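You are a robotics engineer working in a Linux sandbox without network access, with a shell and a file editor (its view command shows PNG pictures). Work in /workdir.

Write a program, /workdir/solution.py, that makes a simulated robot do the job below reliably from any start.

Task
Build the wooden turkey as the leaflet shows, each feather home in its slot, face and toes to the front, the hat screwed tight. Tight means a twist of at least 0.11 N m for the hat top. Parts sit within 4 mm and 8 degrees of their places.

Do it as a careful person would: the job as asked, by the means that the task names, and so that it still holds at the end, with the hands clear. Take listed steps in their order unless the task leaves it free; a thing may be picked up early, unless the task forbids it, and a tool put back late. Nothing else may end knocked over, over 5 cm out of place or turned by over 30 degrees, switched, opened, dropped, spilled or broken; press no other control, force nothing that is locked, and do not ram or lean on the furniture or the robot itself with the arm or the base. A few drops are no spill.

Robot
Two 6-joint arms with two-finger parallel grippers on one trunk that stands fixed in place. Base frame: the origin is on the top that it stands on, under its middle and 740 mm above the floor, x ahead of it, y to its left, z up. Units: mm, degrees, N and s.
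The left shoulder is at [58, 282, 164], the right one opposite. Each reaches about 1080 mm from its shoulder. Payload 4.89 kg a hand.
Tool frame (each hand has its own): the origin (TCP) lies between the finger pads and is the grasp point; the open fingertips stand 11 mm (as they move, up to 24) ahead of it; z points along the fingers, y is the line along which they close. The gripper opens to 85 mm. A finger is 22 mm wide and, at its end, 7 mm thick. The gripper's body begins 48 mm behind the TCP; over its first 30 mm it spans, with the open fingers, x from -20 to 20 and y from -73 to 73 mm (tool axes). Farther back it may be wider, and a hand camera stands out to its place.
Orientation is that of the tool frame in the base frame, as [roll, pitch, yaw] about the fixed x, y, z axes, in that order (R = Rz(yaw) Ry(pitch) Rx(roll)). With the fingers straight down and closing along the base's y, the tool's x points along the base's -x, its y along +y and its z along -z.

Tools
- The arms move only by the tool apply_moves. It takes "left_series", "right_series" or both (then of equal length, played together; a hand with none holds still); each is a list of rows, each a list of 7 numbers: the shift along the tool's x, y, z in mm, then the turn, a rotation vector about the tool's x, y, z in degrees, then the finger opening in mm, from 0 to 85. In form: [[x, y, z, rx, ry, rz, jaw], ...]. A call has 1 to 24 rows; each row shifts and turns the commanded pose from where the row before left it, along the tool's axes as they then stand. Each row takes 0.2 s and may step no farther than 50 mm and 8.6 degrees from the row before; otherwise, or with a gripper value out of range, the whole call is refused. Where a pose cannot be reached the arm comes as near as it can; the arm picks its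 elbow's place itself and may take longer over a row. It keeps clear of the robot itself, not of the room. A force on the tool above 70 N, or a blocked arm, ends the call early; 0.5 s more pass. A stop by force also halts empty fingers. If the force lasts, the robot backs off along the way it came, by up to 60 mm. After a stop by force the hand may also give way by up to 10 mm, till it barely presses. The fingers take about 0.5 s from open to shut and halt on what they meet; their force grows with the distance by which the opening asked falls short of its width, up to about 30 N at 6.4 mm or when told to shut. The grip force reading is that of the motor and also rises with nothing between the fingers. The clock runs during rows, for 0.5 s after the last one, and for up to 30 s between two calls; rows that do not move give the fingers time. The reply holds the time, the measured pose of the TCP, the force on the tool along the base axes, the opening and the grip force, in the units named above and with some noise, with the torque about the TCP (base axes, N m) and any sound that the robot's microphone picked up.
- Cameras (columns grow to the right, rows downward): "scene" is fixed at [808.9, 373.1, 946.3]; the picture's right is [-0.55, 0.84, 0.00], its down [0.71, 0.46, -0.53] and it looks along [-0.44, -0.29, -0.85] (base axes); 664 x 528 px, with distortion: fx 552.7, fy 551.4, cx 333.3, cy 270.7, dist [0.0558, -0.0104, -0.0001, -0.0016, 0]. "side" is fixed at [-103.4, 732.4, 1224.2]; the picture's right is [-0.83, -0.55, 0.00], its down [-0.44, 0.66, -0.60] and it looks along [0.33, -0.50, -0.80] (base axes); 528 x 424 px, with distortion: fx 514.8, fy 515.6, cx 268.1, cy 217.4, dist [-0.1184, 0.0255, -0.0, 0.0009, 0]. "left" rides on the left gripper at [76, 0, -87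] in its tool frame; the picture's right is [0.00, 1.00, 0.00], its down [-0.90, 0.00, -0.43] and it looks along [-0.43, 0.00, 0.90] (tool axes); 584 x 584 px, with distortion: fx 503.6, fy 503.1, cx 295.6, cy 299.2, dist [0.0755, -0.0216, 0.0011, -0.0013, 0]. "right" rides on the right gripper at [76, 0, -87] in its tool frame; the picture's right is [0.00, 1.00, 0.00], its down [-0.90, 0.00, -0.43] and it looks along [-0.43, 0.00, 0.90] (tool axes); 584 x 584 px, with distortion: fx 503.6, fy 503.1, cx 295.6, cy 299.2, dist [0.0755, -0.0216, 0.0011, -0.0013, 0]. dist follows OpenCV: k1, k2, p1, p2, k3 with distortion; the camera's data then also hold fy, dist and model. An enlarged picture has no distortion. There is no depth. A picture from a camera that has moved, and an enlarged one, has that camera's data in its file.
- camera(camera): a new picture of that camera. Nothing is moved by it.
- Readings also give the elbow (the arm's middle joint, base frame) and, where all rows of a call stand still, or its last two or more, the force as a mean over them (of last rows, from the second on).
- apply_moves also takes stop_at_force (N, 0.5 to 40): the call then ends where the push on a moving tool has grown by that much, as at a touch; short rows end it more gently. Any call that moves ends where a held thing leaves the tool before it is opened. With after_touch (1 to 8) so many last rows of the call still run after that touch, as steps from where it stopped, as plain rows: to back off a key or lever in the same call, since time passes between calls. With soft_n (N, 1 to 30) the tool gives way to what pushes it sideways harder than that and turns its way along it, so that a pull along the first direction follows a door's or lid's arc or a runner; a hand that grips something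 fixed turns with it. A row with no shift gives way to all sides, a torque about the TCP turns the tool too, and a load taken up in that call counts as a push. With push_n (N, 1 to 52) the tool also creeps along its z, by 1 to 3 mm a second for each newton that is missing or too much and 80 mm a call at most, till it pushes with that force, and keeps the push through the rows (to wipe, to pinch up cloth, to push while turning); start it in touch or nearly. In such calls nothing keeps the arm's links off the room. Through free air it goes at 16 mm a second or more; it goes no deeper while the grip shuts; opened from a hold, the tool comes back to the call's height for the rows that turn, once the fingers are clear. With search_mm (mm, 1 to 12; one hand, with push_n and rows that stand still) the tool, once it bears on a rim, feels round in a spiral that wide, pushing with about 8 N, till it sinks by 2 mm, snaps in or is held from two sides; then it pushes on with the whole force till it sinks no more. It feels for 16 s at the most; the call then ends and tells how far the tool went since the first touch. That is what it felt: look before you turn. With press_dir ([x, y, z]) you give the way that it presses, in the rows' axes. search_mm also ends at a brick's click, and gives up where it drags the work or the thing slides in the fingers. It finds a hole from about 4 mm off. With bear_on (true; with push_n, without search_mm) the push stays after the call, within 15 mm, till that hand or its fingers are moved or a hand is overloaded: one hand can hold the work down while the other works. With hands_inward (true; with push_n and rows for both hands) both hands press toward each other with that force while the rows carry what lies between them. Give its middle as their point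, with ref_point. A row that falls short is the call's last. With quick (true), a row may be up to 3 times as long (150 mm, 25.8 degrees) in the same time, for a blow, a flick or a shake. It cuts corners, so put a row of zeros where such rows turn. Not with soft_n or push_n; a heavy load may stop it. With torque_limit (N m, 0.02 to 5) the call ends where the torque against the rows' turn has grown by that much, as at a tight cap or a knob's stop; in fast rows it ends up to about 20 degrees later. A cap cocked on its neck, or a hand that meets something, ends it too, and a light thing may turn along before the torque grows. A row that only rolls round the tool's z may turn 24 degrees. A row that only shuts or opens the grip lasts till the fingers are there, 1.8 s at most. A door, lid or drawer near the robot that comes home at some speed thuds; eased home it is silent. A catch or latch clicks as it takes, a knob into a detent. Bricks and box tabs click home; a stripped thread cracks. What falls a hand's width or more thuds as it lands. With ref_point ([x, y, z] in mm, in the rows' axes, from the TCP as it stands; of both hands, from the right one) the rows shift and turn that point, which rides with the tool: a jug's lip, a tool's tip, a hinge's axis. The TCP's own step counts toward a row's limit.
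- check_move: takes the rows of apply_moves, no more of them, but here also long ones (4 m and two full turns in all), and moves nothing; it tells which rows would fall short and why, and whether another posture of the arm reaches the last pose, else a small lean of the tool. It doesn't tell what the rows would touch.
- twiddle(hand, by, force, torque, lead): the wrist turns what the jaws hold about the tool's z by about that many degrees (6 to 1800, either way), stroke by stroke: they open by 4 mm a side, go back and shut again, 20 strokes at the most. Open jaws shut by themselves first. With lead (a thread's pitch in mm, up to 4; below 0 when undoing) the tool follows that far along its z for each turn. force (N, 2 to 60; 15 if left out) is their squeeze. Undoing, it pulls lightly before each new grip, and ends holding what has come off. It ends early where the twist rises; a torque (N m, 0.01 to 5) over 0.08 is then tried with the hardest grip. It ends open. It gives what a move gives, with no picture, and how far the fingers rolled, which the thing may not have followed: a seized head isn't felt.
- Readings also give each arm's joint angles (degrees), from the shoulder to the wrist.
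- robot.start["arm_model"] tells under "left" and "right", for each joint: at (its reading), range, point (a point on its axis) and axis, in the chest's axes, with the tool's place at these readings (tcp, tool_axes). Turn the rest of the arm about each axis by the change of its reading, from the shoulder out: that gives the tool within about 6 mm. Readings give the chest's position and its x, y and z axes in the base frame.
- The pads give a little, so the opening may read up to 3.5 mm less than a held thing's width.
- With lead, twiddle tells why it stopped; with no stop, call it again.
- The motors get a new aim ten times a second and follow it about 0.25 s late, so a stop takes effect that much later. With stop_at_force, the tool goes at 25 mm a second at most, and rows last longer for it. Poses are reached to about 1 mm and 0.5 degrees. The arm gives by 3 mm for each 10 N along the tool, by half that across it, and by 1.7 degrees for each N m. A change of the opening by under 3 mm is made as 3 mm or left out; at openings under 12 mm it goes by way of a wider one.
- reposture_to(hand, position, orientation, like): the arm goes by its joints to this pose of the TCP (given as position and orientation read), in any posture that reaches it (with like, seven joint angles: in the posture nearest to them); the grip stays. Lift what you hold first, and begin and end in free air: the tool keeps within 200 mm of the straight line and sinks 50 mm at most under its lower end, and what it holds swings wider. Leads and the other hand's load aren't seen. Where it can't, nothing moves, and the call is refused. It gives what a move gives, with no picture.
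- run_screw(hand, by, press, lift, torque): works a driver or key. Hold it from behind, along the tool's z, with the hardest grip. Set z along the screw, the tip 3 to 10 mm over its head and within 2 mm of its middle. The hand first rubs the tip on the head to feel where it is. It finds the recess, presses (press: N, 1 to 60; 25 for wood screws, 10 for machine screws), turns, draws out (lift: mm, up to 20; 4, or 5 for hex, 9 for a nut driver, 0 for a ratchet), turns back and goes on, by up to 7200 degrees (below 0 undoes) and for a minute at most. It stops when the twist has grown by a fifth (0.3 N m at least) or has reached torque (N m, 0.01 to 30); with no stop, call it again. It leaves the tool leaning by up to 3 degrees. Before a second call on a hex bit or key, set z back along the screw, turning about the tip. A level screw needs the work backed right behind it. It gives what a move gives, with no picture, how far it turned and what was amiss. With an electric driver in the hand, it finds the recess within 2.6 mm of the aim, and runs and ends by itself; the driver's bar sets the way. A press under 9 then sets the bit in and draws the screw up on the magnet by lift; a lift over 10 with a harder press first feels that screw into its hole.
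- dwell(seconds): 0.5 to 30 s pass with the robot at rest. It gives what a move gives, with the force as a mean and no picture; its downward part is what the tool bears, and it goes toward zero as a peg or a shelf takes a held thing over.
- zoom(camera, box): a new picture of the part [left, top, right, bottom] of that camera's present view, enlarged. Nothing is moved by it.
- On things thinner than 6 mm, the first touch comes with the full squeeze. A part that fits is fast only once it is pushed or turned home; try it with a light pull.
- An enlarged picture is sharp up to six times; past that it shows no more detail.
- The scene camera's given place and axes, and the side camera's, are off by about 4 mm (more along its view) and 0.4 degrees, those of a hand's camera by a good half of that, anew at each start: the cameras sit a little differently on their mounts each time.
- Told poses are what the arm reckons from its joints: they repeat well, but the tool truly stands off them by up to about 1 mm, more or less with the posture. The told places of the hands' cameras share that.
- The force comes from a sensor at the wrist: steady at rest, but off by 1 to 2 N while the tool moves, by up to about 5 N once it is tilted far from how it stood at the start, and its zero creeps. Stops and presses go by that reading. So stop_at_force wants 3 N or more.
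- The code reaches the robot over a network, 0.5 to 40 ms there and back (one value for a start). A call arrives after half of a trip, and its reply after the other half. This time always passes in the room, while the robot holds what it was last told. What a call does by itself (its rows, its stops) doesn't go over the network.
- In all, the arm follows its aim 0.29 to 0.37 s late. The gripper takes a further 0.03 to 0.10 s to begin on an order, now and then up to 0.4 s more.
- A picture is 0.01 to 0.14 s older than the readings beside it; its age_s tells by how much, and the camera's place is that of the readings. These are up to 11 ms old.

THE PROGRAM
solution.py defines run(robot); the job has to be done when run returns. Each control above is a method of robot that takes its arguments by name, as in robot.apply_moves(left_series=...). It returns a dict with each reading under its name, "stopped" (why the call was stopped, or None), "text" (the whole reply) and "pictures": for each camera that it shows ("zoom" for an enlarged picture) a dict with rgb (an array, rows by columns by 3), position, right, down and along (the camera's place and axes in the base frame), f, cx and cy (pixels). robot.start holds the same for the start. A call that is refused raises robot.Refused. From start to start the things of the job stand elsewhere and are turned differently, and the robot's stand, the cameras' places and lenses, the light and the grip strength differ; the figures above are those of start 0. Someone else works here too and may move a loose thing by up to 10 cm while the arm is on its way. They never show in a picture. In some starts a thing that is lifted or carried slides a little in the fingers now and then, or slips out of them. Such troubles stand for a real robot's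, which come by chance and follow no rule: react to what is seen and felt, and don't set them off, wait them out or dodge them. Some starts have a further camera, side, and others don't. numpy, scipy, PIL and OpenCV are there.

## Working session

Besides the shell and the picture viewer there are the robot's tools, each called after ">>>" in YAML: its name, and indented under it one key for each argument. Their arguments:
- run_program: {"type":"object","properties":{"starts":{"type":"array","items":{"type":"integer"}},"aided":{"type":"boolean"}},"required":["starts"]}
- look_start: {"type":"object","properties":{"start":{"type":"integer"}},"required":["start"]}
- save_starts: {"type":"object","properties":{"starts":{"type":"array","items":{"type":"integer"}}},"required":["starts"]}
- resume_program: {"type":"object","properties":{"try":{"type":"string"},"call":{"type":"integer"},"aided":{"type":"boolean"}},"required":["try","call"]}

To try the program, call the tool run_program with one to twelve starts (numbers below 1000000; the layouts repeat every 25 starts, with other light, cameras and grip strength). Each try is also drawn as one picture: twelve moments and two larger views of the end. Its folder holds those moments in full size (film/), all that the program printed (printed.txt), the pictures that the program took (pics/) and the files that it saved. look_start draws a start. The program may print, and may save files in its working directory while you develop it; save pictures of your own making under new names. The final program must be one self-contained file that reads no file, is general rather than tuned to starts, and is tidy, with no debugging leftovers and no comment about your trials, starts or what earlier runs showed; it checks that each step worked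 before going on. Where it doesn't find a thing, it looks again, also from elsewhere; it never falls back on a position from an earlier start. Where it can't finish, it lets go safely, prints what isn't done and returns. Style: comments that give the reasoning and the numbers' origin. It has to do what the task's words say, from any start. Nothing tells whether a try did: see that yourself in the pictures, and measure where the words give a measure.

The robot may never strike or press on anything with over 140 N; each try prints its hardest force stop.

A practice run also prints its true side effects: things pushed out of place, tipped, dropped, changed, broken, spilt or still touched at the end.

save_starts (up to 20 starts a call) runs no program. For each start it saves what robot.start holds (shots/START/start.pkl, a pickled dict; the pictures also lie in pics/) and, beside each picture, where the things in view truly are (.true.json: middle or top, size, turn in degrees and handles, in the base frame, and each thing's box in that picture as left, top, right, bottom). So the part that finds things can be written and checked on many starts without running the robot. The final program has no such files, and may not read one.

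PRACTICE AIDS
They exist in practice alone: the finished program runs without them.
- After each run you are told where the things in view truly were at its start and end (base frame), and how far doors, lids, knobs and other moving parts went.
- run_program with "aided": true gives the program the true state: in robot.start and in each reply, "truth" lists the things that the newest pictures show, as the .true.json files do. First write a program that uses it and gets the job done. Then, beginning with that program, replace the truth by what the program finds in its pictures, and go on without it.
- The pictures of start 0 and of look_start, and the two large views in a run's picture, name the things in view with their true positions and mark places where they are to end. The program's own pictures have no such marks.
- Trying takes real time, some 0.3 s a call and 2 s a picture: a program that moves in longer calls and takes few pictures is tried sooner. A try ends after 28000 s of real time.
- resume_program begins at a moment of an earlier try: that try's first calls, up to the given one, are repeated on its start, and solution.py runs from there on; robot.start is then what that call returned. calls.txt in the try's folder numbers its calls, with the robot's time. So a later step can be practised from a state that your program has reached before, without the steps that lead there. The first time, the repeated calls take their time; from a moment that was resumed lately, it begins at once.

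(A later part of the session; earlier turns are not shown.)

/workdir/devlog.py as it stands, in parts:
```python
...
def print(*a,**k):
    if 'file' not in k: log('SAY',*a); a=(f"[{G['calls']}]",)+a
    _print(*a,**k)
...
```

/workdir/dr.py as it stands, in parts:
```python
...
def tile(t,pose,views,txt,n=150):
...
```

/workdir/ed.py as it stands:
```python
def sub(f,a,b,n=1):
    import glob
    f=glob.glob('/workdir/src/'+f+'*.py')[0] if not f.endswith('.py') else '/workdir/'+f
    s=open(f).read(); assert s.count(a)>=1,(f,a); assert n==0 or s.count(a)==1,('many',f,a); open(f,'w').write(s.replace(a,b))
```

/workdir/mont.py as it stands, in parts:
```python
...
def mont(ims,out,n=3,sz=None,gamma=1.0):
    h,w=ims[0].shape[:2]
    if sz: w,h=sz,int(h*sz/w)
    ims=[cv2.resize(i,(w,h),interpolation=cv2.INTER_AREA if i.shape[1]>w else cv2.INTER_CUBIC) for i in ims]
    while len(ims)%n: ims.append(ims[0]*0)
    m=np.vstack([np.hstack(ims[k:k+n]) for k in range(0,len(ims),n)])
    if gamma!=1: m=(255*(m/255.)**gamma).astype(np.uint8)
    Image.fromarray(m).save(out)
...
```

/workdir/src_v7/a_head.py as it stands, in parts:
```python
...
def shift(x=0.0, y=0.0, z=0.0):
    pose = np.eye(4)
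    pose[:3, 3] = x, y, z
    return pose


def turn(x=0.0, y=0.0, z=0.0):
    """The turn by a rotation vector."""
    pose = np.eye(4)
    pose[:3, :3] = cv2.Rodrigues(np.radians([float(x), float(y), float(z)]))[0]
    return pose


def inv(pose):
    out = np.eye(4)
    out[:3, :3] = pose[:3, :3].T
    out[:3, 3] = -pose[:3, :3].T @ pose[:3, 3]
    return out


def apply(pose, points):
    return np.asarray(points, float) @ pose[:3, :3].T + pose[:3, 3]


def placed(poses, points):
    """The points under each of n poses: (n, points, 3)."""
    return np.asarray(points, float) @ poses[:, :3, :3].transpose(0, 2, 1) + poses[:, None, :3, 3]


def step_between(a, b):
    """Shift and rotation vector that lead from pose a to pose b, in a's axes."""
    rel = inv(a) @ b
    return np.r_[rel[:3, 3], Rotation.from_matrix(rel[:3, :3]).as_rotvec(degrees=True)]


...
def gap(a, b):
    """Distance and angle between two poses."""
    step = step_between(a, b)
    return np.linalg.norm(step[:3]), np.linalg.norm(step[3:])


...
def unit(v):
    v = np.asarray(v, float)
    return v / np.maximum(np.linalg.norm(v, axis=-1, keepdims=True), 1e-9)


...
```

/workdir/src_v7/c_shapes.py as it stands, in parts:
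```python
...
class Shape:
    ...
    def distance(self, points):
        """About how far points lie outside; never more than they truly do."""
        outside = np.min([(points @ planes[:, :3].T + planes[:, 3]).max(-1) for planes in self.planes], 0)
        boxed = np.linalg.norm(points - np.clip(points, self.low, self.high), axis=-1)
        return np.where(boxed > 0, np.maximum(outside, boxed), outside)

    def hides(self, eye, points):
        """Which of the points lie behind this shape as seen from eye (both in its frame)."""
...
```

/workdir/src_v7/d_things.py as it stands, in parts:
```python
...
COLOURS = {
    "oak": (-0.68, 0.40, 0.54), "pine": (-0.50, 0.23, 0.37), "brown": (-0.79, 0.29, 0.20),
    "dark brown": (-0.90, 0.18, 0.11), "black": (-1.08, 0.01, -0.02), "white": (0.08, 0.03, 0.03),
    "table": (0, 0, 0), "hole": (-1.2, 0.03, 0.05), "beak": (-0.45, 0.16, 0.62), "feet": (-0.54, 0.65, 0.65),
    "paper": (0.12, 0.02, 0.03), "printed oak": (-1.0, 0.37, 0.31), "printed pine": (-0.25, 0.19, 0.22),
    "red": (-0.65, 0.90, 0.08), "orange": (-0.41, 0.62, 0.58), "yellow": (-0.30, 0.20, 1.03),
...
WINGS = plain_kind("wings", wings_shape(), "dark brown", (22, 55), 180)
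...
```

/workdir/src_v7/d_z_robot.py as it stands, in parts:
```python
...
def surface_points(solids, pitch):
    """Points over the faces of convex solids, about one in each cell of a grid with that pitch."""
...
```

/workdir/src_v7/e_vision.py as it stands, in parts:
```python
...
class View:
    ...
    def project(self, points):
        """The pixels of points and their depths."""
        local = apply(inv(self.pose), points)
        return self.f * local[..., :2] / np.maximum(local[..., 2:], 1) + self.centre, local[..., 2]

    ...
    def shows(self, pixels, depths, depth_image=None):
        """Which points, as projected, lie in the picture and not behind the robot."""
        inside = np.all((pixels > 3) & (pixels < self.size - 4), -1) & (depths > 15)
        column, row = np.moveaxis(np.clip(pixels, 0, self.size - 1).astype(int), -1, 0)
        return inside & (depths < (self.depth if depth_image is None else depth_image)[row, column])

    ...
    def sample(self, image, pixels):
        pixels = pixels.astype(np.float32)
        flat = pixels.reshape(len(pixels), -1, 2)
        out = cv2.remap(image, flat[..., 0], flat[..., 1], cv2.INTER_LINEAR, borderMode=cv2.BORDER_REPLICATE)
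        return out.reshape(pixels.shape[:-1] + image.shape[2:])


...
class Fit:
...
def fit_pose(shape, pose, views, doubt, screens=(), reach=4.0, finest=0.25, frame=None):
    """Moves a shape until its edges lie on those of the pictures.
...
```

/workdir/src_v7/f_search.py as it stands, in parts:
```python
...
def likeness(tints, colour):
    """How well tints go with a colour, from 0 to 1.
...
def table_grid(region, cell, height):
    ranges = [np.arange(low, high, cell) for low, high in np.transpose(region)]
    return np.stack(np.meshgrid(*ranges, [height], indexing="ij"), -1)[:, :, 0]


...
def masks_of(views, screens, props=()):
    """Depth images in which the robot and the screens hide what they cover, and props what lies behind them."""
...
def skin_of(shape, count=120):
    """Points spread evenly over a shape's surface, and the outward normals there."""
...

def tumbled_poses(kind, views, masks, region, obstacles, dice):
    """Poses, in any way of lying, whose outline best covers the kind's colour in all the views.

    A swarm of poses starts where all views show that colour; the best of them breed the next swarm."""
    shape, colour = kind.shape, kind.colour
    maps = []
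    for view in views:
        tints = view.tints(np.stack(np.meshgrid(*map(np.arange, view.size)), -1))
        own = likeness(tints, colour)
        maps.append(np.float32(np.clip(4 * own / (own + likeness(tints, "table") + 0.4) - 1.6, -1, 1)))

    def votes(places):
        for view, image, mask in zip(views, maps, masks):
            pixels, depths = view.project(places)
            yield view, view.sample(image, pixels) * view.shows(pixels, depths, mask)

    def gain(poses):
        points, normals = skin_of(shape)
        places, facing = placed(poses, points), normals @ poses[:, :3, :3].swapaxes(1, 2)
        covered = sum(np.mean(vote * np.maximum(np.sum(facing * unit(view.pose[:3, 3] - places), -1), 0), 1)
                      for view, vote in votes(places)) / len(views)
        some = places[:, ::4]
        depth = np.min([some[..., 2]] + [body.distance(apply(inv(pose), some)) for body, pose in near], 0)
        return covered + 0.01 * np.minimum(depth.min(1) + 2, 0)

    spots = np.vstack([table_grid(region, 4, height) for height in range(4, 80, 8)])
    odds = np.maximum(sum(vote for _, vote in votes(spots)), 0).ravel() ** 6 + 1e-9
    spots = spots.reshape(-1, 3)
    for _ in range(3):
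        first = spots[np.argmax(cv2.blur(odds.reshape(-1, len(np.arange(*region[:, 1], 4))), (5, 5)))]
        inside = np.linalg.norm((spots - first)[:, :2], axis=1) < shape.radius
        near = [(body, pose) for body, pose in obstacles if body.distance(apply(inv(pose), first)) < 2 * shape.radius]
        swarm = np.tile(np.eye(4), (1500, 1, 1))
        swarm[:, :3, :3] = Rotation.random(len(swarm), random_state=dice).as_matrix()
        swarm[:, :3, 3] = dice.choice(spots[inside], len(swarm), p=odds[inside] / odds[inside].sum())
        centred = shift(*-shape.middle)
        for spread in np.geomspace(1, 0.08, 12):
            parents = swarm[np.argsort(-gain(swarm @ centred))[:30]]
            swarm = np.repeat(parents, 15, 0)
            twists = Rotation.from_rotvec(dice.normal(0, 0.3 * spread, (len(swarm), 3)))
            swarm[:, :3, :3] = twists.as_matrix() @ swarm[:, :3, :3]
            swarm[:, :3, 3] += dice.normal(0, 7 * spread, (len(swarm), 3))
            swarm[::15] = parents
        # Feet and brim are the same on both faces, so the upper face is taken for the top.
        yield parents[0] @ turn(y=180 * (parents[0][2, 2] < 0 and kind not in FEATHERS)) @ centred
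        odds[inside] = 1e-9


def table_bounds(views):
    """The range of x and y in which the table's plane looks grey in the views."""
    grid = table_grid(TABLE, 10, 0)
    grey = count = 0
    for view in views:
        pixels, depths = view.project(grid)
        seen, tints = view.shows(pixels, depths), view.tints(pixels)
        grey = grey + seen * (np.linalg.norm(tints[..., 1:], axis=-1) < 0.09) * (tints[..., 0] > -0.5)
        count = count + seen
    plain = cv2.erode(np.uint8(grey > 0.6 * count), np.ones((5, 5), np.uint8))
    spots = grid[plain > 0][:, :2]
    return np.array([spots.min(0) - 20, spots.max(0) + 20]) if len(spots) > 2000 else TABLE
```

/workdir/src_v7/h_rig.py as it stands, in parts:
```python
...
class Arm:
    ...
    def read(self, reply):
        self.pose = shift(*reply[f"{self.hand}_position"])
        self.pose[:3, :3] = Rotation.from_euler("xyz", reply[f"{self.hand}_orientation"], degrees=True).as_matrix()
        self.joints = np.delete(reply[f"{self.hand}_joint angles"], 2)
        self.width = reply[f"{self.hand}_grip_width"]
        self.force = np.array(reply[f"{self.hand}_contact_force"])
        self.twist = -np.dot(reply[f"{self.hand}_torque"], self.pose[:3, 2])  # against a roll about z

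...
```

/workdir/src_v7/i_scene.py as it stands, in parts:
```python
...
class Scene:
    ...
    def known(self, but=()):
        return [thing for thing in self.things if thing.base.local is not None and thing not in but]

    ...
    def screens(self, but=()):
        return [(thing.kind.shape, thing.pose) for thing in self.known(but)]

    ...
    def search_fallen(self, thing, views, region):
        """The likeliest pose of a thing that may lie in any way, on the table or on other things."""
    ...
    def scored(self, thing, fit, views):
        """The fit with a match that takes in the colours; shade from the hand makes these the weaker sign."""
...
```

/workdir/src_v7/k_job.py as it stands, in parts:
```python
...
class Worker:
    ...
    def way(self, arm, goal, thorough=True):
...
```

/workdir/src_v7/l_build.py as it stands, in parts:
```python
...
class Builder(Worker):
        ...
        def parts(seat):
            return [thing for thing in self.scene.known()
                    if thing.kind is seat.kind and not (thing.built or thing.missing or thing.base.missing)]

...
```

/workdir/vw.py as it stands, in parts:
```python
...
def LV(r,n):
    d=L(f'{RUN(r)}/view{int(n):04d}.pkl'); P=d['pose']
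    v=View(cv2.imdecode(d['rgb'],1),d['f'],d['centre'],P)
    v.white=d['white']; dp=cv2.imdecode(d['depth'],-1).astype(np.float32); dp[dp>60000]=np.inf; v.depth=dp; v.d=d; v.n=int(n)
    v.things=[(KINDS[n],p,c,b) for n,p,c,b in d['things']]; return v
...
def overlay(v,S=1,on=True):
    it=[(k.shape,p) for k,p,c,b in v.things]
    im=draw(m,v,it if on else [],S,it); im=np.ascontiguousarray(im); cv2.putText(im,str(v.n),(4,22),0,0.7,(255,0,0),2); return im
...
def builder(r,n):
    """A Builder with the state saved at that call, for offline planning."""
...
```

```bash
cd /workdir && cat > t22b.py <<'EOF'
from why import *
import time
B=builder('52_22',392); sc=B.scene; W=sc.parts[WINGS]; shape=W.kind.shape; screens=sc.screens([W])
x=unit(np.array([-0.59,-0.76,-0.29])); z=np.array([0.68,-0.66,0.32]); z=unit(z-x*(x@z)); P=np.eye(4); P[:3,:3]=np.c_[x,np.cross(z,x),z]; P=shift(203.09,107.2,36.16)@P@shift(*-shape.middle)
ns=[352,355,358,361,395,399,402,405]
views=[LV('52_22',n) for n in ns]
f=fit_pose(shape,P,views,[6,6,6,12,12,12],screens,4); print(f.match,f.count,sc.scored(W,f,views).match,f.pose); pickle.dump(f.pose,open('v/w22.pkl','wb'))
ims=[]
for v in views:
    g=fit_pose(shape,f.pose,[v],[.01]*6,screens,1); h=fit_pose(shape,f.pose,[v],[1]*6,screens,2); print(v.n,v.d['hand'],f'{g.match:.2f} {h.match:.2f} {g.count:.0f} {sc.scored(W,h,[v]).match:.2f}',step_between(f.pose,h.pose))
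    v.things=[(WINGS,f.pose,None,None)]; ims.append(overlay(v))
mont(ims,'v/a.png',4,420,0.8)
EOF
python3 t22b.py
```

```text
0.4366006609820424 2003.5193770722112 0.3468331709224095 [[ -0.59   0.43   0.69 186.59]
 [ -0.76  -0.    -0.65 121.8 ]
 [ -0.28  -0.9    0.33  28.5 ]
 [  0.     0.     0.     1.  ]]
352 left 0.54 0.73 276 0.48 [ 1.11  2.65 -1.94 -0.72 -0.28 -0.49]
355 left 0.51 0.76 199 0.49 [ 3.03  2.37 -3.79 -0.48 -0.48 -0.03]
358 right 0.23 0.67 243 0.50 [-1.4   0.64 -2.08 -0.2   0.91  1.04]
361 left 0.48 0.69 256 0.51 [ 0.61  1.38  0.42 -0.79  0.45 -0.12]
395 left 0.52 0.68 261 0.52 [ 0.4   1.97 -0.88 -0.74 -0.23 -0.22]
399 left 0.52 0.75 241 0.46 [ 4.08  2.51 -2.71 -0.51  0.03  0.19]
402 left 0.41 0.70 256 0.53 [ 0.84  1.44  0.85 -0.82  0.46 -0.11]
405 left 0.31 0.68 271 0.50 [-1.58  2.85 -0.76 -0.63  0.86  1.36]
```

View /workdir/v/a.png

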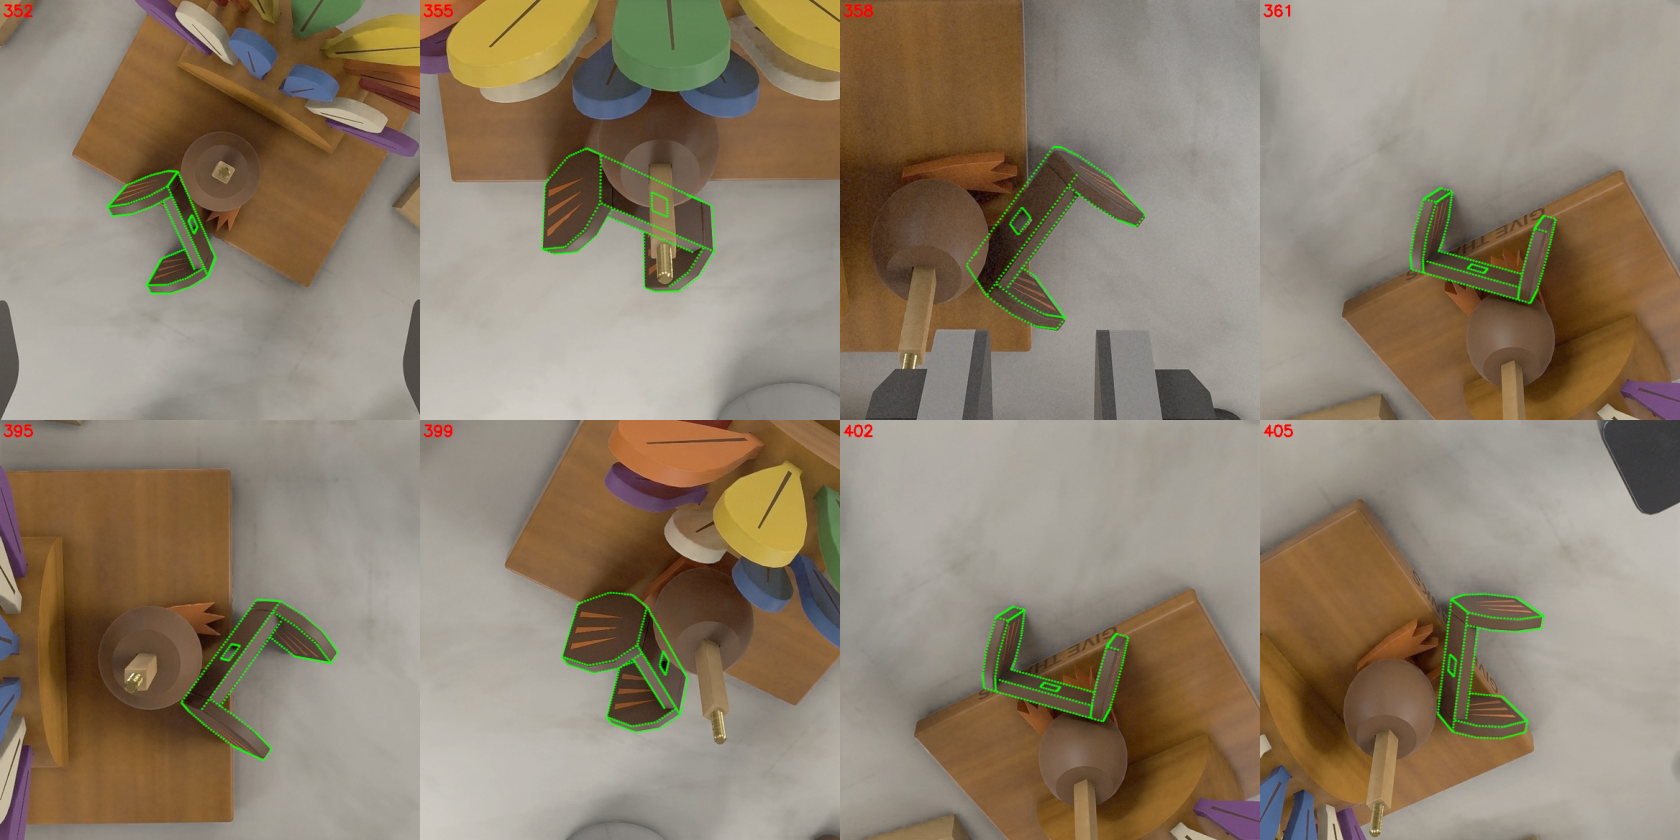

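```bash
cd /workdir && cat > t22c.py <<'EOF'
from why import *
import time
B=builder('52_22',392); sc=B.scene; W=sc.parts[WINGS]; kind=W.kind; shape=W.kind.shape; screens=sc.screens([W]); TRUE=L('v/w22.pkl')
def err(P): return min((gap(P@turn(z=a)@shift(*shape.middle),TRUE@shift(*shape.middle)) for a in (0,180)),key=lambda g:g[1])
def perview(pose,views):
    fs=[fit_pose(shape,pose,[v],[.3,.3,.3,.01,.01,.01],screens,2) for v in views]; c=sum(f.count for f in fs)
    return sc.scored(W,Fit(pose,sum(f.match*f.count for f in fs)/c,c),views).match
for ns in ([351,352],[351,352,354,355],[351,352,354,355,357,358],[394,395,398,399],[394,395,398,399,401,402]):
    views=[LV('52_22',n) for n in ns]
    region=np.clip(np.array([230,100])+[[-260],[260]],*sc.region+[[25],[-25]])
    alike=[(c.kind.bulk,c.pose) for c in sc.cards]+[(o.kind.shape,o.pose) for o in sc.known([W]) if likeness(np.float32(COLOURS[o.kind.colour]),kind.colour)>0.2]
    masks=masks_of(views,alike,screens)
    t0=time.time(); print(ns,'true',f'{perview(TRUE,views):.2f}')
    for p in list(tumbled_poses(kind,views,masks,region,screens,sc.dice))+[sc.search_fallen(W,views,region).pose]:
        f=sc.scored(W,fit_pose(shape,p,views,[4,4,4,10,10,10],screens,3.,frame=shift(*apply(p,shape.middle))),views)
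        g=sc.scored(W,fit_pose(shape,p,views,[6,6,6,15,15,15],screens,8.,frame=shift(*apply(p,shape.middle))),views)
        print('  ',apply(p,shape.middle),np.array(err(p)),f'{f.match:.2f}',np.array(err(f.pose)),f'{g.match:.2f}',np.array(err(g.pose)),f'pv {perview(f.pose,views):.2f} {perview(g.pose,views):.2f} {time.time()-t0:.1f}s')
ims=[]
for v,mask in zip(views,masks):
    tints=v.tints(np.stack(np.meshgrid(*map(np.arange,v.size)),-1)); own=likeness(tints,kind.colour); mp=np.clip(4*own/(own+likeness(tints,'table')+.4)-1.6,-1,1)*(mask>1)
    ims.append(np.uint8(np.dstack([mp]*3)*127+128))
mont(ims,'v/a.png',3,400)
EOF
python3 t22c.py
```

```text
[351, 352] true 0.48
   [209.04 108.21  79.38] [ 43.47 152.9 ] 0.13 [ 43.26 150.73] 0.10 [ 45.97 154.21] pv 0.13 0.11 8.4s
   [187.62  93.51  45.63] [ 22.11 142.82] 0.09 [ 23.78 145.87] 0.15 [ 16.71 152.56] pv 0.09 0.15 8.5s
   [219.81  64.57  54.74] [ 48.53 114.67] 0.09 [ 48.82 113.14] 0.08 [ 45.43 114.09] pv 0.09 0.08 8.5s
   [204.66 107.48  26.04] [10.5  34.88] 0.33 [11.29 35.36] 0.31 [10.73 34.88] pv 0.34 0.31 8.6s
[351, 352, 354, 355] true 0.48
   [207.78 108.83  40.22] [  6.58 106.85] 0.13 [  5.08 109.86] 0.16 [ 5.08 90.05] pv 0.14 0.17 11.5s
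   [201.67 108.45  41.9 ] [  6.13 139.92] 0.11 [  4.34 140.13] 0.13 [ 12.91 135.04] pv 0.11 0.14 11.7s
   [179.36  95.14  32.6 ] [ 26.5  112.78] 0.04 [ 25.9  114.02] 0.04 [ 26.16 117.08] pv 0.05 0.04 11.8s
   [204.33 107.21  24.25] [12.2 34.9] 0.31 [11.9  35.71] 0.31 [12.27 36.32] pv 0.31 0.32 12.0s
[351, 352, 354, 355, 357, 358] true 0.47
   [202.72 108.78  35.31] [2.75 2.88] 0.45 [0.95 0.93] 0.45 [0.85 0.71] pv 0.48 0.48 16.4s
   [183.61  97.02  34.74] [ 21.65 106.01] 0.06 [ 21.73 105.8 ] 0.05 [ 20.01 109.18] pv 0.06 0.05 16.6s
   [327.12 279.92  41.04] [213.44  72.89] 0.03 [212.96  75.76] 0.04 [213.67  71.84] pv 0.03 0.04 16.8s
   [199.99 103.87  24.72] [12.28 61.3 ] 0.20 [12.86 65.94] 0.17 [14.53 65.84] pv 0.20 0.18 17.1s
[394, 395, 398, 399] true 0.51
   [199.99  98.42  46.09] [ 12.89 130.19] 0.11 [ 14.53 129.89] 0.10 [ 14.77 127.57] pv 0.11 0.11 12.1s
   [200.2  105.02  71.54] [ 35.33 135.76] 0.05 [ 35.07 135.02] 0.06 [ 31.31 124.47] pv 0.05 0.06 12.3s
   [343.36 207.31  51.32] [173.5   97.45] 0.03 [174.76  95.58] 0.03 [176.38  89.6 ] pv 0.04 0.03 12.4s
   [202.65 107.89  25.2 ] [ 11.28 111.1 ] 0.22 [ 11.06 112.12] 0.22 [ 10.15 112.89] pv 0.23 0.22 12.6s
[394, 395, 398, 399, 401, 402] true 0.53
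   [197.27 100.37  55.27] [ 20.66 127.31] 0.10 [ 19.16 126.34] 0.10 [ 16.96 123.69] pv 0.10 0.10 18.1s
   [200.26  98.5   49.14] [ 15.23 133.82] 0.12 [ 16.52 132.81] 0.12 [ 16.67 128.81] pv 0.12 0.12 18.4s
   [340.24 -28.61  58.2 ] [193.58  34.43] 0.04 [194.24  39.98] 0.05 [194.37  40.05] pv 0.04 0.05 18.6s
   [202.93 102.39  25.  ] [11.99 61.21] 0.21 [12.18 62.04] 0.19 [10.71 58.79] pv 0.22 0.21 18.9s
```

View /workdir/v/a.png

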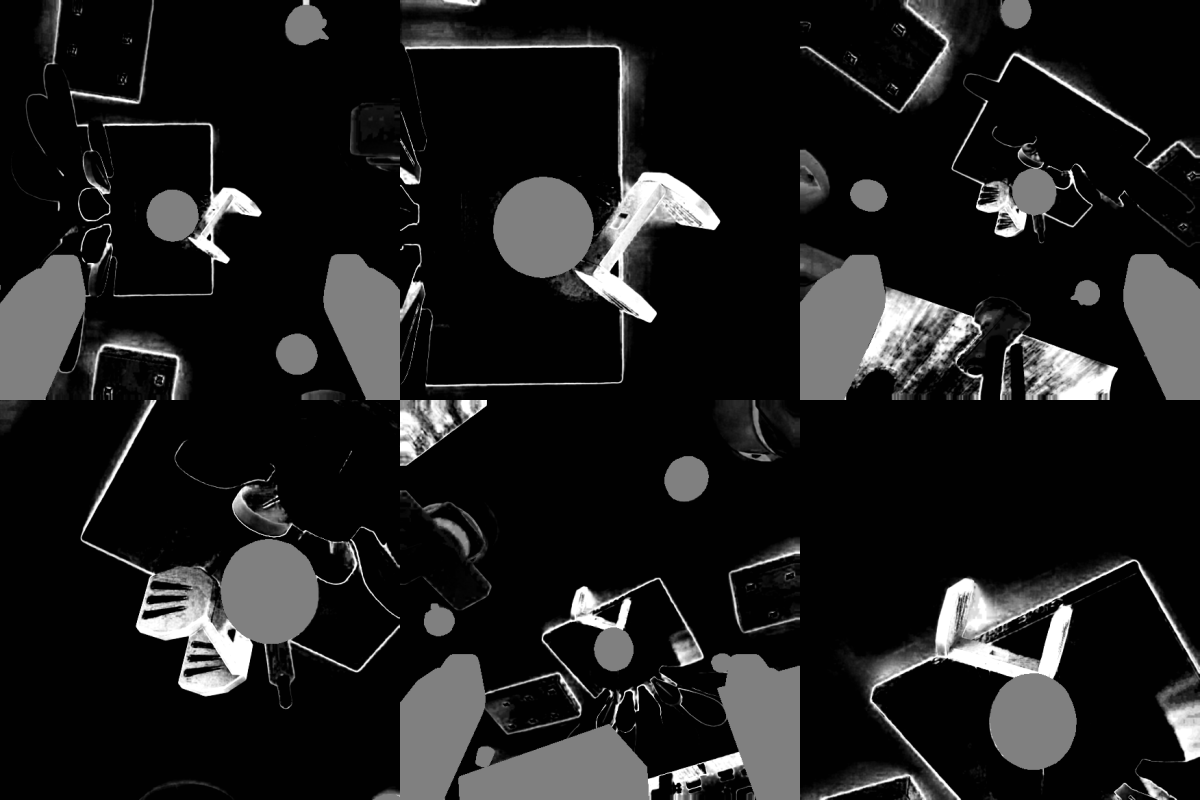

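```bash
cd /workdir && cat ed.py && python3 - <<'EOF'
from ed import sub
s=open('src/f_search.py').read()
a=s.index('def tumbled_poses'); b=s.index('def table_bounds')
new='''def tumbled_poses(kind, views, masks, region, obstacles, dice):
    """Poses, in any way of lying, whose outline best covers the kind's colour in all the views.

    Poses are strewn where all views show that colour. Each climbs by random steps that get ever
    smaller, and after each step the worst drop out."""
    shape, colour, centred = kind.shape, kind.colour, shift(*-kind.shape.middle)
    maps = []
    for view in views:
        tints = view.tints(np.stack(np.meshgrid(*map(np.arange, view.size)), -1))
        own = likeness(tints, colour)
        maps.append(np.float32(np.clip(4 * own / (own + likeness(tints, "table") + 0.4) - 1.6, -1, 1)))

    def votes(places):
        for view, image, mask in zip(views, maps, masks):
            pixels, depths = view.project(places)
            yield view, view.sample(image, pixels) * view.shows(pixels, depths, mask)

    def gain(poses, depth_at):
        points, normals = skin_of(shape)
        places, facing = placed(poses @ centred, points), normals @ poses[:, :3, :3].swapaxes(1, 2)
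        covered = sum(np.mean(vote * np.maximum(facing @ unit(view.pose[:3, 3] - poses[:, :3, 3])[..., None], 0)[..., 0], 1)
                      for view, vote in votes(places)) / len(views)
        return covered - 0.01 * np.maximum(depth_at(places).max(1) - 3, 0)

    spots = np.vstack([table_grid(region, 4, height) for height in range(4, 80, 8)])
    odds = np.maximum(sum(vote for _, vote in votes(spots)), 0).ravel() ** 6 + 1e-9
    spots = spots.reshape(-1, 3)
    for _ in range(3):
        first = spots[np.argmax(cv2.blur(odds.reshape(-1, len(np.arange(*region[:, 1], 4))), (5, 5)))]
        inside = np.linalg.norm((spots - first)[:, :2], axis=1) < 1.5 * shape.radius
        depth_at = depth_table(obstacles, first, 2 * shape.radius)
        swarm = np.tile(np.eye(4), (3000, 1, 1))
        swarm[:, :3, :3] = Rotation.random(len(swarm), random_state=dice).as_matrix()
        # The middle of a hollow thing lies between its coloured places.
        swarm[:, :3, 3] = dice.choice(spots[inside], (2, len(swarm)), p=odds[inside] / odds[inside].sum()).mean(0)
        gains = gain(swarm, depth_at)
        for spread, kept in np.geomspace((1, 160), (0.08, 8), 16):
            tries = np.repeat(swarm[np.argsort(-gains)[:round(kept)], None], 12, 1)
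            for pose in tries.swapaxes(0, 1)[1:]:
                pose[:, :3, :3] @= Rotation.from_rotvec(dice.normal(0, 0.3 * spread, (len(pose), 3))).as_matrix()
                pose[:, :3, 3] += dice.normal(0, 7 * spread, (len(pose), 3))
            gains = gain(tries.reshape(-1, 4, 4), depth_at).reshape(tries.shape[:2])
            swarm, gains = tries[np.arange(len(tries)), gains.argmax(1)], gains.max(1)
        yield from swarm @ centred
        odds[inside] = 1e-9


def depth_table(obstacles, middle, span, cell=4):
    """A quick way to tell how deep points within span of middle lie in the table or in an obstacle."""
    steps = np.arange(-span, span, cell)
    grid = middle + np.stack(np.meshgrid(steps, steps, steps, indexing="ij"), -1)
    near = [(shape, inv(pose)) for shape, pose in obstacles if shape.distance(apply(inv(pose), middle)) < span]
    depths = -np.min([grid[..., 2]] + [shape.distance(apply(back, grid)) for shape, back in near], 0)
    return lambda points: depths[tuple(np.clip(np.rint((points - grid[0, 0, 0]) / cell), 0, len(steps) - 1).astype(int).T)].T


'''
open('src/f_search.py','w').write(s[:a]+new+s[b:])
EOF
python3 - <<'EOF'
s=open('/workdir/t22c.py').read()
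a=s.index("    for p in list("); 
s=s[:a]+'''    for rep in range(3):
      out=[]; t0=time.time()
      for p in tumbled_poses(kind,views,masks,region,screens,sc.dice):
        g=sc.scored(W,fit_pose(shape,p,views,[6,6,6,15,15,15],screens,6.,frame=shift(*apply(p,shape.middle))),views); out.append((g.match,err(g.pose)[1],err(p)[1]))
      print('  ',' '.join(f'{100*a:.0f}/{b:.0f}' for a,b,c in out[:16]),'best',np.array(max(out)),f'{time.time()-t0:.1f}s',flush=True)
'''
open('/workdir/t22c.py','w').write(s)
EOF
python3 t22c.py
```

```text
def sub(f,a,b,n=1):
    import glob
    f=glob.glob('/workdir/src/'+f+'*.py')[0] if not f.endswith('.py') else '/workdir/'+f
    s=open(f).read(); assert s.count(a)>=1,(f,a); assert n==0 or s.count(a)==1,('many',f,a); open(f,'w').write(s.replace(a,b))
[351, 352] true 0.48
   10/66 12/60 12/60 18/58 17/62 12/57 7/78 8/87 10/150 8/132 14/60 9/145 13/73 9/139 7/140 10/143 best [ 0.18 57.72 60.42] 3.1s
   13/68 12/60 12/62 15/88 12/64 19/70 14/92 11/60 8/155 6/132 8/154 8/79 10/122 14/60 8/142 7/98 best [ 0.19 70.46 70.05] 3.2s
   7/77 16/65 17/60 18/59 15/80 16/59 11/58 9/76 9/148 8/153 8/167 9/131 9/156 11/48 11/103 10/163 best [ 0.18 59.   60.72] 2.8s
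[351, 352, 354, 355] true 0.48
   47/0 14/38 18/31 15/59 12/60 12/57 12/66 19/52 15/61 11/66 10/67 10/70 10/58 7/118 7/119 8/123 best [ 0.47  0.34 15.64] 3.9s
   48/0 21/9 48/0 23/8 13/62 15/57 10/72 12/73 16/62 21/16 10/63 12/64 9/26 8/118 8/115 8/116 best [ 0.48  0.29 14.98] 4.2s
   47/0 48/0 42/1 14/57 10/74 48/0 11/61 17/57 13/63 12/84 12/55 11/62 16/55 12/26 12/65 8/122 best [0.48 0.35 8.34] 3.8s
[351, 352, 354, 355, 357, 358] true 0.47
   33/11 24/26 44/1 11/55 45/1 22/30 18/36 16/54 5/57 4/111 8/120 4/124 5/103 4/103 5/39 3/87 best [ 0.45  0.87 13.78] 4.9s
   44/1 13/55 45/1 45/1 12/51 17/41 12/56 16/57 9/118 5/69 9/117 5/45 7/144 5/122 8/116 4/82 best [0.45 0.94 5.67] 5.2s
   14/55 16/58 16/56 13/52 15/57 13/53 45/1 11/51 8/121 5/81 5/115 6/32 4/141 4/98 4/77 3/102 best [ 0.45  0.82 14.65] 5.1s
[394, 395, 398, 399] true 0.51
   12/61 11/58 10/71 29/14 12/64 14/65 12/55 11/66 10/61 14/13 10/98 10/102 11/100 9/86 10/102 9/53 best [ 0.29 13.59 20.26] 4.3s
   15/63 11/57 11/63 12/65 12/82 9/57 12/68 9/64 10/56 11/54 10/63 10/108 10/95 10/105 10/87 11/95 best [ 0.15 63.18 63.08] 4.5s
   9/55 9/59 9/62 14/53 34/14 34/14 9/61 10/53 10/64 12/76 10/43 8/100 11/103 10/93 11/87 9/101 best [ 0.34 14.2  19.25] 4.1s
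[394, 395, 398, 399, 401, 402] true 0.53
   13/60 12/60 12/60 10/63 11/58 13/58 11/62 44/0 10/67 16/55 11/95 12/94 8/66 13/90 9/66 9/60 best [ 0.44  0.23 12.13] 5.6s
   13/60 11/60 11/59 13/55 10/66 10/60 11/57 27/20 17/30 9/46 9/98 11/59 12/87 10/79 11/51 9/100 best [ 0.27 19.52 20.7 ] 6.3s
   11/61 12/61 13/64 13/59 12/56 12/55 25/35 25/27 33/3 15/24 7/67 10/64 9/100 10/96 11/102 10/100 best [0.33 3.2  8.98] 6.1s
```

```bash
cd /workdir && sed -n 1,75p src/c_shapes.py && sed -n 40,94p src/e_vision.py
```

```text
# ---------------------------------------------------------------- shapes

class Shape:
    """A rigid thing as convex solids, with sample points along all edges that a camera may see.

    marks are closed lines that lie on a face (rims of holes), each with that face's normal."""

    def __init__(self, solids, marks=(), pitch=2.0):
        hulls = [ConvexHull(np.asarray(solid, float)) for solid in solids]
        self.marks = list(marks)
        self.corners = [hull.points[hull.vertices] for hull in hulls]
        self.planes = [np.unique(hull.equations.round(5), axis=0) for hull in hulls]
        everything = np.vstack(self.corners)
        self.low, self.high = everything.min(0), everything.max(0)
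        self.middle = (self.low + self.high) / 2
        self.radius = np.linalg.norm(everything - self.middle, axis=1).max()
        samples = []
        for index, hull in enumerate(hulls):
            rows = np.vstack([self.along(*edge, pitch) for edge in self.hull_edges(hull)])
            for planes in self.planes[:index] + self.planes[index + 1:]:  # seams are no edges
                rows = rows[(rows[:, :3] @ planes[:, :3].T + planes[:, 3]).max(1) > 0.3]
            samples.append(rows)
        for loop, normal in marks:
            samples += [self.along(a, b, normal, normal, min(pitch, 1.5))
                        for a, b in zip(loop, np.roll(loop, -1, 0))]
        samples = np.vstack(samples)
        self.points, self.tangents, self.normal_a, self.normal_b = np.split(samples[:, :12], 4, 1)
        self.length = samples[:, 12]
        bend = np.sum(self.normal_a * self.normal_b, 1)
        self.is_mark, self.is_crease = bend > 0.999999, bend < 0.8

    @staticmethod
    def hull_edges(hull):
        normals = hull.equations[:, :3]
        for face, (corners, neighbours) in enumerate(zip(hull.simplices, hull.neighbors)):
            for k, neighbour in enumerate(neighbours):
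                if neighbour > face and normals[face] @ normals[neighbour] < 0.9999:
                    a, b = hull.points[np.delete(corners, k)]
                    yield a, b, normals[face], normals[neighbour]

    @staticmethod
    def along(a, b, normal_a, normal_b, pitch):
        length = np.linalg.norm(b - a)
        count = max(1, round(length / pitch))
        points = a + np.outer((np.arange(count) + 0.5) / count, b - a)
        return np.c_[points, np.tile(np.r_[(b - a) / length, normal_a, normal_b, length / count], (count, 1))]

    def inner_points(self, count=60):
        """Points spread through the solids and up to 2.5 mm from their faces."""
        points = np.random.default_rng(0).uniform(self.low, self.high, (200 * count, 3))
        return points[self.distance(points) < -2.5][:count]

    def distance(self, points):
        """About how far points lie outside; never more than they truly do."""
        outside = np.min([(points @ planes[:, :3].T + planes[:, 3]).max(-1) for planes in self.planes], 0)
        boxed = np.linalg.norm(points - np.clip(points, self.low, self.high), axis=-1)
        return np.where(boxed > 0, np.maximum(outside, boxed), outside)

    def hides(self, eye, points):
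        """Which of the points lie behind this shape as seen from eye (both in its frame)."""
        rays = points - eye
        reach = np.linalg.norm(rays, axis=1)
        rays = rays / reach[:, None]
        toward = self.middle - eye
        near = np.flatnonzero((toward @ toward - (rays @ toward) ** 2 < self.radius ** 2))
        hidden = np.zeros(len(points), bool)
        for planes in self.planes if len(near) else ():
            slope = rays[near] @ planes[:, :3].T
            # The solids are shrunk a little, so that they do not hide their own outline.
            cut = -(planes[:, :3] @ eye + planes[:, 3] + 0.15) / np.where(abs(slope) < 1e-9, 1e-9, slope)
            enter = np.where(slope < 0, cut, 0).max(1)
            leave = np.where(slope >= 0, cut, np.inf).min(1)
            hidden[near] |= enter < np.minimum(leave, reach[near])
    def rays(self, pixels):
        flat = (np.asarray(pixels, float) - self.centre) / self.f
        return np.concatenate([flat, np.ones_like(flat[..., :1])], -1) @ self.pose[:3, :3].T

    def paint(self, image, solid, value, rim=3):
        """Fills the outline of a convex solid, and rim pixels round it."""
        pixels, depths = self.project(solid)
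        if np.sum(depths > 15) > 2:
            hull = cv2.convexHull(np.clip(pixels[depths > 15], -2e4, 2e4).astype(np.int32))
            cv2.fillConvexPoly(image, hull, value)
            cv2.polylines(image, [hull], True, value, 2 * rim)

    def note_robot(self, balls, own_gripper):
        ball = lathed([(0.5, -0.87), (1.03, 0), (0.5, 0.87)], 10) @ self.pose[:3, :3].T
        depths = self.project(balls[:, :3])[1]
        for index in np.argsort(-depths):
            if depths[index] > 1.2 * balls[index, 3]:
                self.paint(self.depth, balls[index, :3] + ball * balls[index, 3], depths[index])
        for solid in own_gripper:
            self.paint(self.depth, solid, 0.0, rim=round(self.f / 200))

    def note_white(self, default):
        """Takes the pale, greyish pixels within the table's bounds for the table's colour."""
        pixels = np.stack(np.meshgrid(*[np.arange(5, size, 10) for size in self.size]), -1).reshape(-1, 2)
        rays = self.rays(pixels)
        spots = self.pose[:3, 3] + rays * self.pose[2, 3] / np.maximum(-rays[:, 2:], 0.01)
        free = np.all((spots[:, :2] > TABLE[0]) & (spots[:, :2] < TABLE[1]), 1)
        colours = self.log[pixels[:, 1], pixels[:, 0]][free & np.isinf(self.depth[pixels[:, 1], pixels[:, 0]])]
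        grey = colours[(np.ptp(colours, axis=1) < 0.33) & (colours.mean(1) > 4.5)]
        self.white = np.median(grey, 0) if len(grey) > 150 else default

    def shows(self, pixels, depths, depth_image=None):
        """Which points, as projected, lie in the picture and not behind the robot."""
        inside = np.all((pixels > 3) & (pixels < self.size - 4), -1) & (depths > 15)
        column, row = np.moveaxis(np.clip(pixels, 0, self.size - 1).astype(int), -1, 0)
        return inside & (depths < (self.depth if depth_image is None else depth_image)[row, column])

    def sees(self, points, screens=()):
        seen = self.shows(*self.project(points))
        for shape, pose in screens:
            if seen.any():
                back = inv(pose)
                seen[seen] = ~shape.hides(apply(back, self.pose[:3, 3]), apply(back, points[seen]))
        return seen

    def tints(self, pixels):
        """The colours at pixels, in the terms of COLOURS."""
        return (self.sample(self.log, pixels) - self.white) @ np.array(
            [[1 / 3, 1, 0], [1 / 3, -1, 1], [1 / 3, 0, -1]], np.float32)

    def edge_flow(self, blur):
        """The edges as vectors at twice the angle of their normals, so that clutter cancels in the blur."""
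        if blur not in self.flows:
            x, y = (cv2.Sobel(self.log, -1, *order, scale=0.25) for order in ((1, 0), (0, 1)))
            flow = np.dstack([np.sum(x * x - y * y, 2), np.sum(2 * x * y, 2)])
```

```bash
cd /workdir && python3 - <<'EOF'
from ed import sub
sub('f_','''def skin_of(shape, count=120):
    """Points spread evenly over a shape's surface, and the outward normals there."""
    points = surface_points(shape.corners, shape.radius / 12)
    planes = np.vstack(shape.planes)
    points = points[shape.distance(points) > -0.2]
    heights = abs(points @ planes[:, :3].T + planes[:, 3])
    chosen = np.random.default_rng(0).permutation(len(points))[:count]
    return points[chosen], planes[heights.argmin(1)[chosen], :3]
''','''def skin_of(shape):
    """Points spread over a shape's surface, ways to look at it, and how much each point shows from each way."""
    dice, planes = np.random.default_rng(0), np.vstack(shape.planes)
    points = surface_points(shape.corners, shape.radius / 12)
    points = dice.permutation(points[shape.distance(points) > -0.2])[:200]
    normals = planes[abs(points @ planes[:, :3].T + planes[:, 3]).argmin(1), :3]
    ways = unit(dice.normal(size=(600, 3)))
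    return points, ways, np.array([np.maximum(normals @ way, 0) * ~shape.hides(1e3 * way, points) for way in ways])
''')
sub('f_','''        points, normals = skin_of(shape)
        places, facing = placed(poses @ centred, points), normals @ poses[:, :3, :3].swapaxes(1, 2)
        covered = sum(np.mean(vote * np.maximum(facing @ unit(view.pose[:3, 3] - poses[:, :3, 3])[..., None], 0)[..., 0], 1)
                      for view, vote in votes(places)) / len(views)
''','''        points, ways, shown = skin_of(shape)
        places, covered = placed(poses @ centred, points), 0
        for view, vote in votes(places):
            toward = np.einsum("ni,nij->nj", view.pose[:3, 3] - poses[:, :3, 3], poses[:, :3, :3])
            covered += np.mean(vote * shown[np.argmax(toward @ ways.T, 1)], 1) / len(views)
''')
EOF
grep -n "def surface_points" -A14 src/*.py; python3 t22c.py
```

```text
src/d_z_robot.py:52:def surface_points(solids, pitch):
src/d_z_robot.py-53-    """Points over the faces of convex solids, about one in each cell of a grid with that pitch."""
src/d_z_robot.py-54-    points = []
src/d_z_robot.py-55-    for solid in solids:
src/d_z_robot.py-56-        for a, b, c in solid[ConvexHull(solid).simplices]:
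src/d_z_robot.py-57-            count = math.ceil(max(np.linalg.norm([a - b, b - c, c - a], axis=1)) / pitch * 1.5)
src/d_z_robot.py-58-            i, j = np.tril_indices(count + 1)
src/d_z_robot.py-59-            points.append(a + np.outer(i / count, b - a) + np.outer(j / count, c - b))
src/d_z_robot.py-60-    points = np.vstack(solids + points)  # the corners come first, so they are kept
src/d_z_robot.py-61-    return points[np.unique(np.floor(points / pitch), axis=0, return_index=True)[1]]
src/d_z_robot.py-62-
src/d_z_robot.py-63-
src/d_z_robot.py-64-LUMP = 24
src/d_z_robot.py-65-NO_LUMPS = np.zeros((0, LUMP, 3))
src/d_z_robot.py-66-
[351, 352] true 0.48
   55/1 54/1 55/1 55/1 35/4 14/62 22/32 26/35 6/145 10/115 5/146 8/157 7/133 6/134 6/152 5/136 best [0.55 0.98 8.7 ] 5.7s
   23/27 22/32 19/33 22/32 21/50 30/35 14/60 14/57 10/145 8/142 11/130 6/156 9/124 10/144 10/146 9/144 best [ 0.3  35.14 33.33] 5.0s
   29/15 24/17 32/13 29/31 28/34 35/22 25/33 29/50 13/120 7/158 6/146 7/158 8/133 10/100 6/146 6/149 best [ 0.35 22.07 26.04] 4.9s
[351, 352, 354, 355] true 0.48
   48/0 18/36 20/29 11/64 11/63 11/63 12/62 19/17 11/60 10/63 13/62 10/63 11/68 13/80 9/59 11/68 best [0.48 0.36 4.99] 7.0s
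   48/0 12/61 16/68 11/46 11/61 17/61 14/25 13/66 13/59 11/68 10/30 8/55 7/126 6/116 7/119 6/114 best [ 0.48  0.32 11.34] 7.2s
   48/0 20/22 13/55 49/0 11/60 13/57 11/59 20/39 11/60 13/46 11/64 10/47 16/72 17/21 10/56 7/115 best [0.49 0.36 1.9 ] 7.2s
[351, 352, 354, 355, 357, 358] true 0.47
   45/1 44/1 44/1 45/1 20/9 45/1 45/1 36/4 4/91 6/64 9/38 6/105 5/40 6/47 8/37 9/61 best [ 0.45  0.92 10.62] 9.8s
   45/1 45/1 36/8 36/7 34/4 34/9 44/1 45/1 8/36 6/46 5/60 4/138 4/89 5/119 3/97 8/33 best [0.45 0.85 8.77] 11.1s
   44/1 45/1 45/1 26/16 44/1 45/1 44/1 28/65 5/57 7/124 5/95 5/119 8/16 5/122 4/96 5/89 best [ 0.45  1.03 12.4 ] 11.2s
[394, 395, 398, 399] true 0.51
   46/0 34/13 25/27 16/37 18/38 15/54 13/43 9/45 13/53 9/91 11/80 12/69 12/45 10/79 12/81 10/61 best [0.46 0.34 7.14] 8.7s
   46/0 24/28 25/25 16/47 11/52 37/4 19/32 10/45 12/59 16/47 9/95 11/51 9/97 12/55 12/97 9/100 best [0.46 0.32 9.15] 7.4s
   46/0 46/0 31/17 38/4 22/32 11/46 13/19 17/44 8/57 8/49 12/52 9/99 19/16 12/49 9/98 9/101 best [0.46 0.34 9.76] 8.2s
[394, 395, 398, 399, 401, 402] true 0.53
   44/0 44/0 43/0 44/0 22/31 12/51 11/51 14/45 10/40 29/9 10/37 18/30 10/50 9/41 9/50 9/74 best [0.44 0.2  6.28] 11.8s
   44/0 44/0 44/0 44/0 41/2 44/0 40/2 43/0 20/35 13/22 10/49 18/36 11/30 10/29 9/52 10/49 best [0.44 0.19 4.72] 12.1s
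   24/31 44/0 44/0 44/0 28/3 43/1 27/4 12/47 29/8 17/23 10/52 13/29 18/18 21/25 13/38 11/34 best [0.44 0.19 8.54] 9.5s
```

```bash
cd /workdir && grep -l "left the tool\|has slipped\|lost" runs/*/printed.txt | while read f; do d=$(dirname $f); grep -q "DEV DROP" $f && continue; echo "$d $(grep -h 'left the tool' $f | cut -c1-110 | head -2 | tr '\n' ' ') => $(tail -1 $f | cut -c1-60)"; done; echo; ls -d runs/0[2-5]* | wc -l;  grep -l "DEV DROP" runs/*/printed.txt | tr '\n' ' '; du -sh runs; df -h . | tail -1
```

```text
runs/022_start2 [596] Trying again: the right arm did not get through: stopped in row 7 (right hand): the held thing left the   => [602] Not done: hat.
runs/022_start4 [258] Trying again: the right arm did not get through: stopped in row 12 (right hand): the held thing left the  => [296] Not done: long orange feather in slot 6, long yellow f
runs/022_start6 [332] Trying again: the right arm did not get through: stopped in row 7 (right hand): the held thing left the   => [532] The turkey is built and its hat is tight.
runs/035_start1 [606] Trying again: the right arm did not get through: stopped in row 5 (right hand): the held thing left the   => [684] Not done: feet, body, wings, collar, head, brim, hat.
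runs/050_start22 Trying again: the left arm did not get through: stopped in row 6 (left hand): the held thing left the tool; th  => Not done: wings, collar, head, brim, hat.
runs/050_start24 Trying again: the right arm did not get through: stopped in row 9 (right hand): the held thing left the tool;   => The turkey is built and its hat is tight.

79
runs/028_start1/printed.txt runs/028_start11/printed.txt runs/028_start3/printed.txt runs/028_start4/printed.txt runs/036_start50/printed.txt runs/036_start52/printed.txt runs/036_start56/printed.txt runs/036_start57/printed.txt runs/036_start59/printed.txt runs/036_start60/printed.txt runs/040_start52/printed.txt runs/040_start57/printed.txt runs/040_start59/printed.txt runs/040_start60/printed.txt 2.3G	runs
/dev/vda        252G  3.8G   78G   5% /
```

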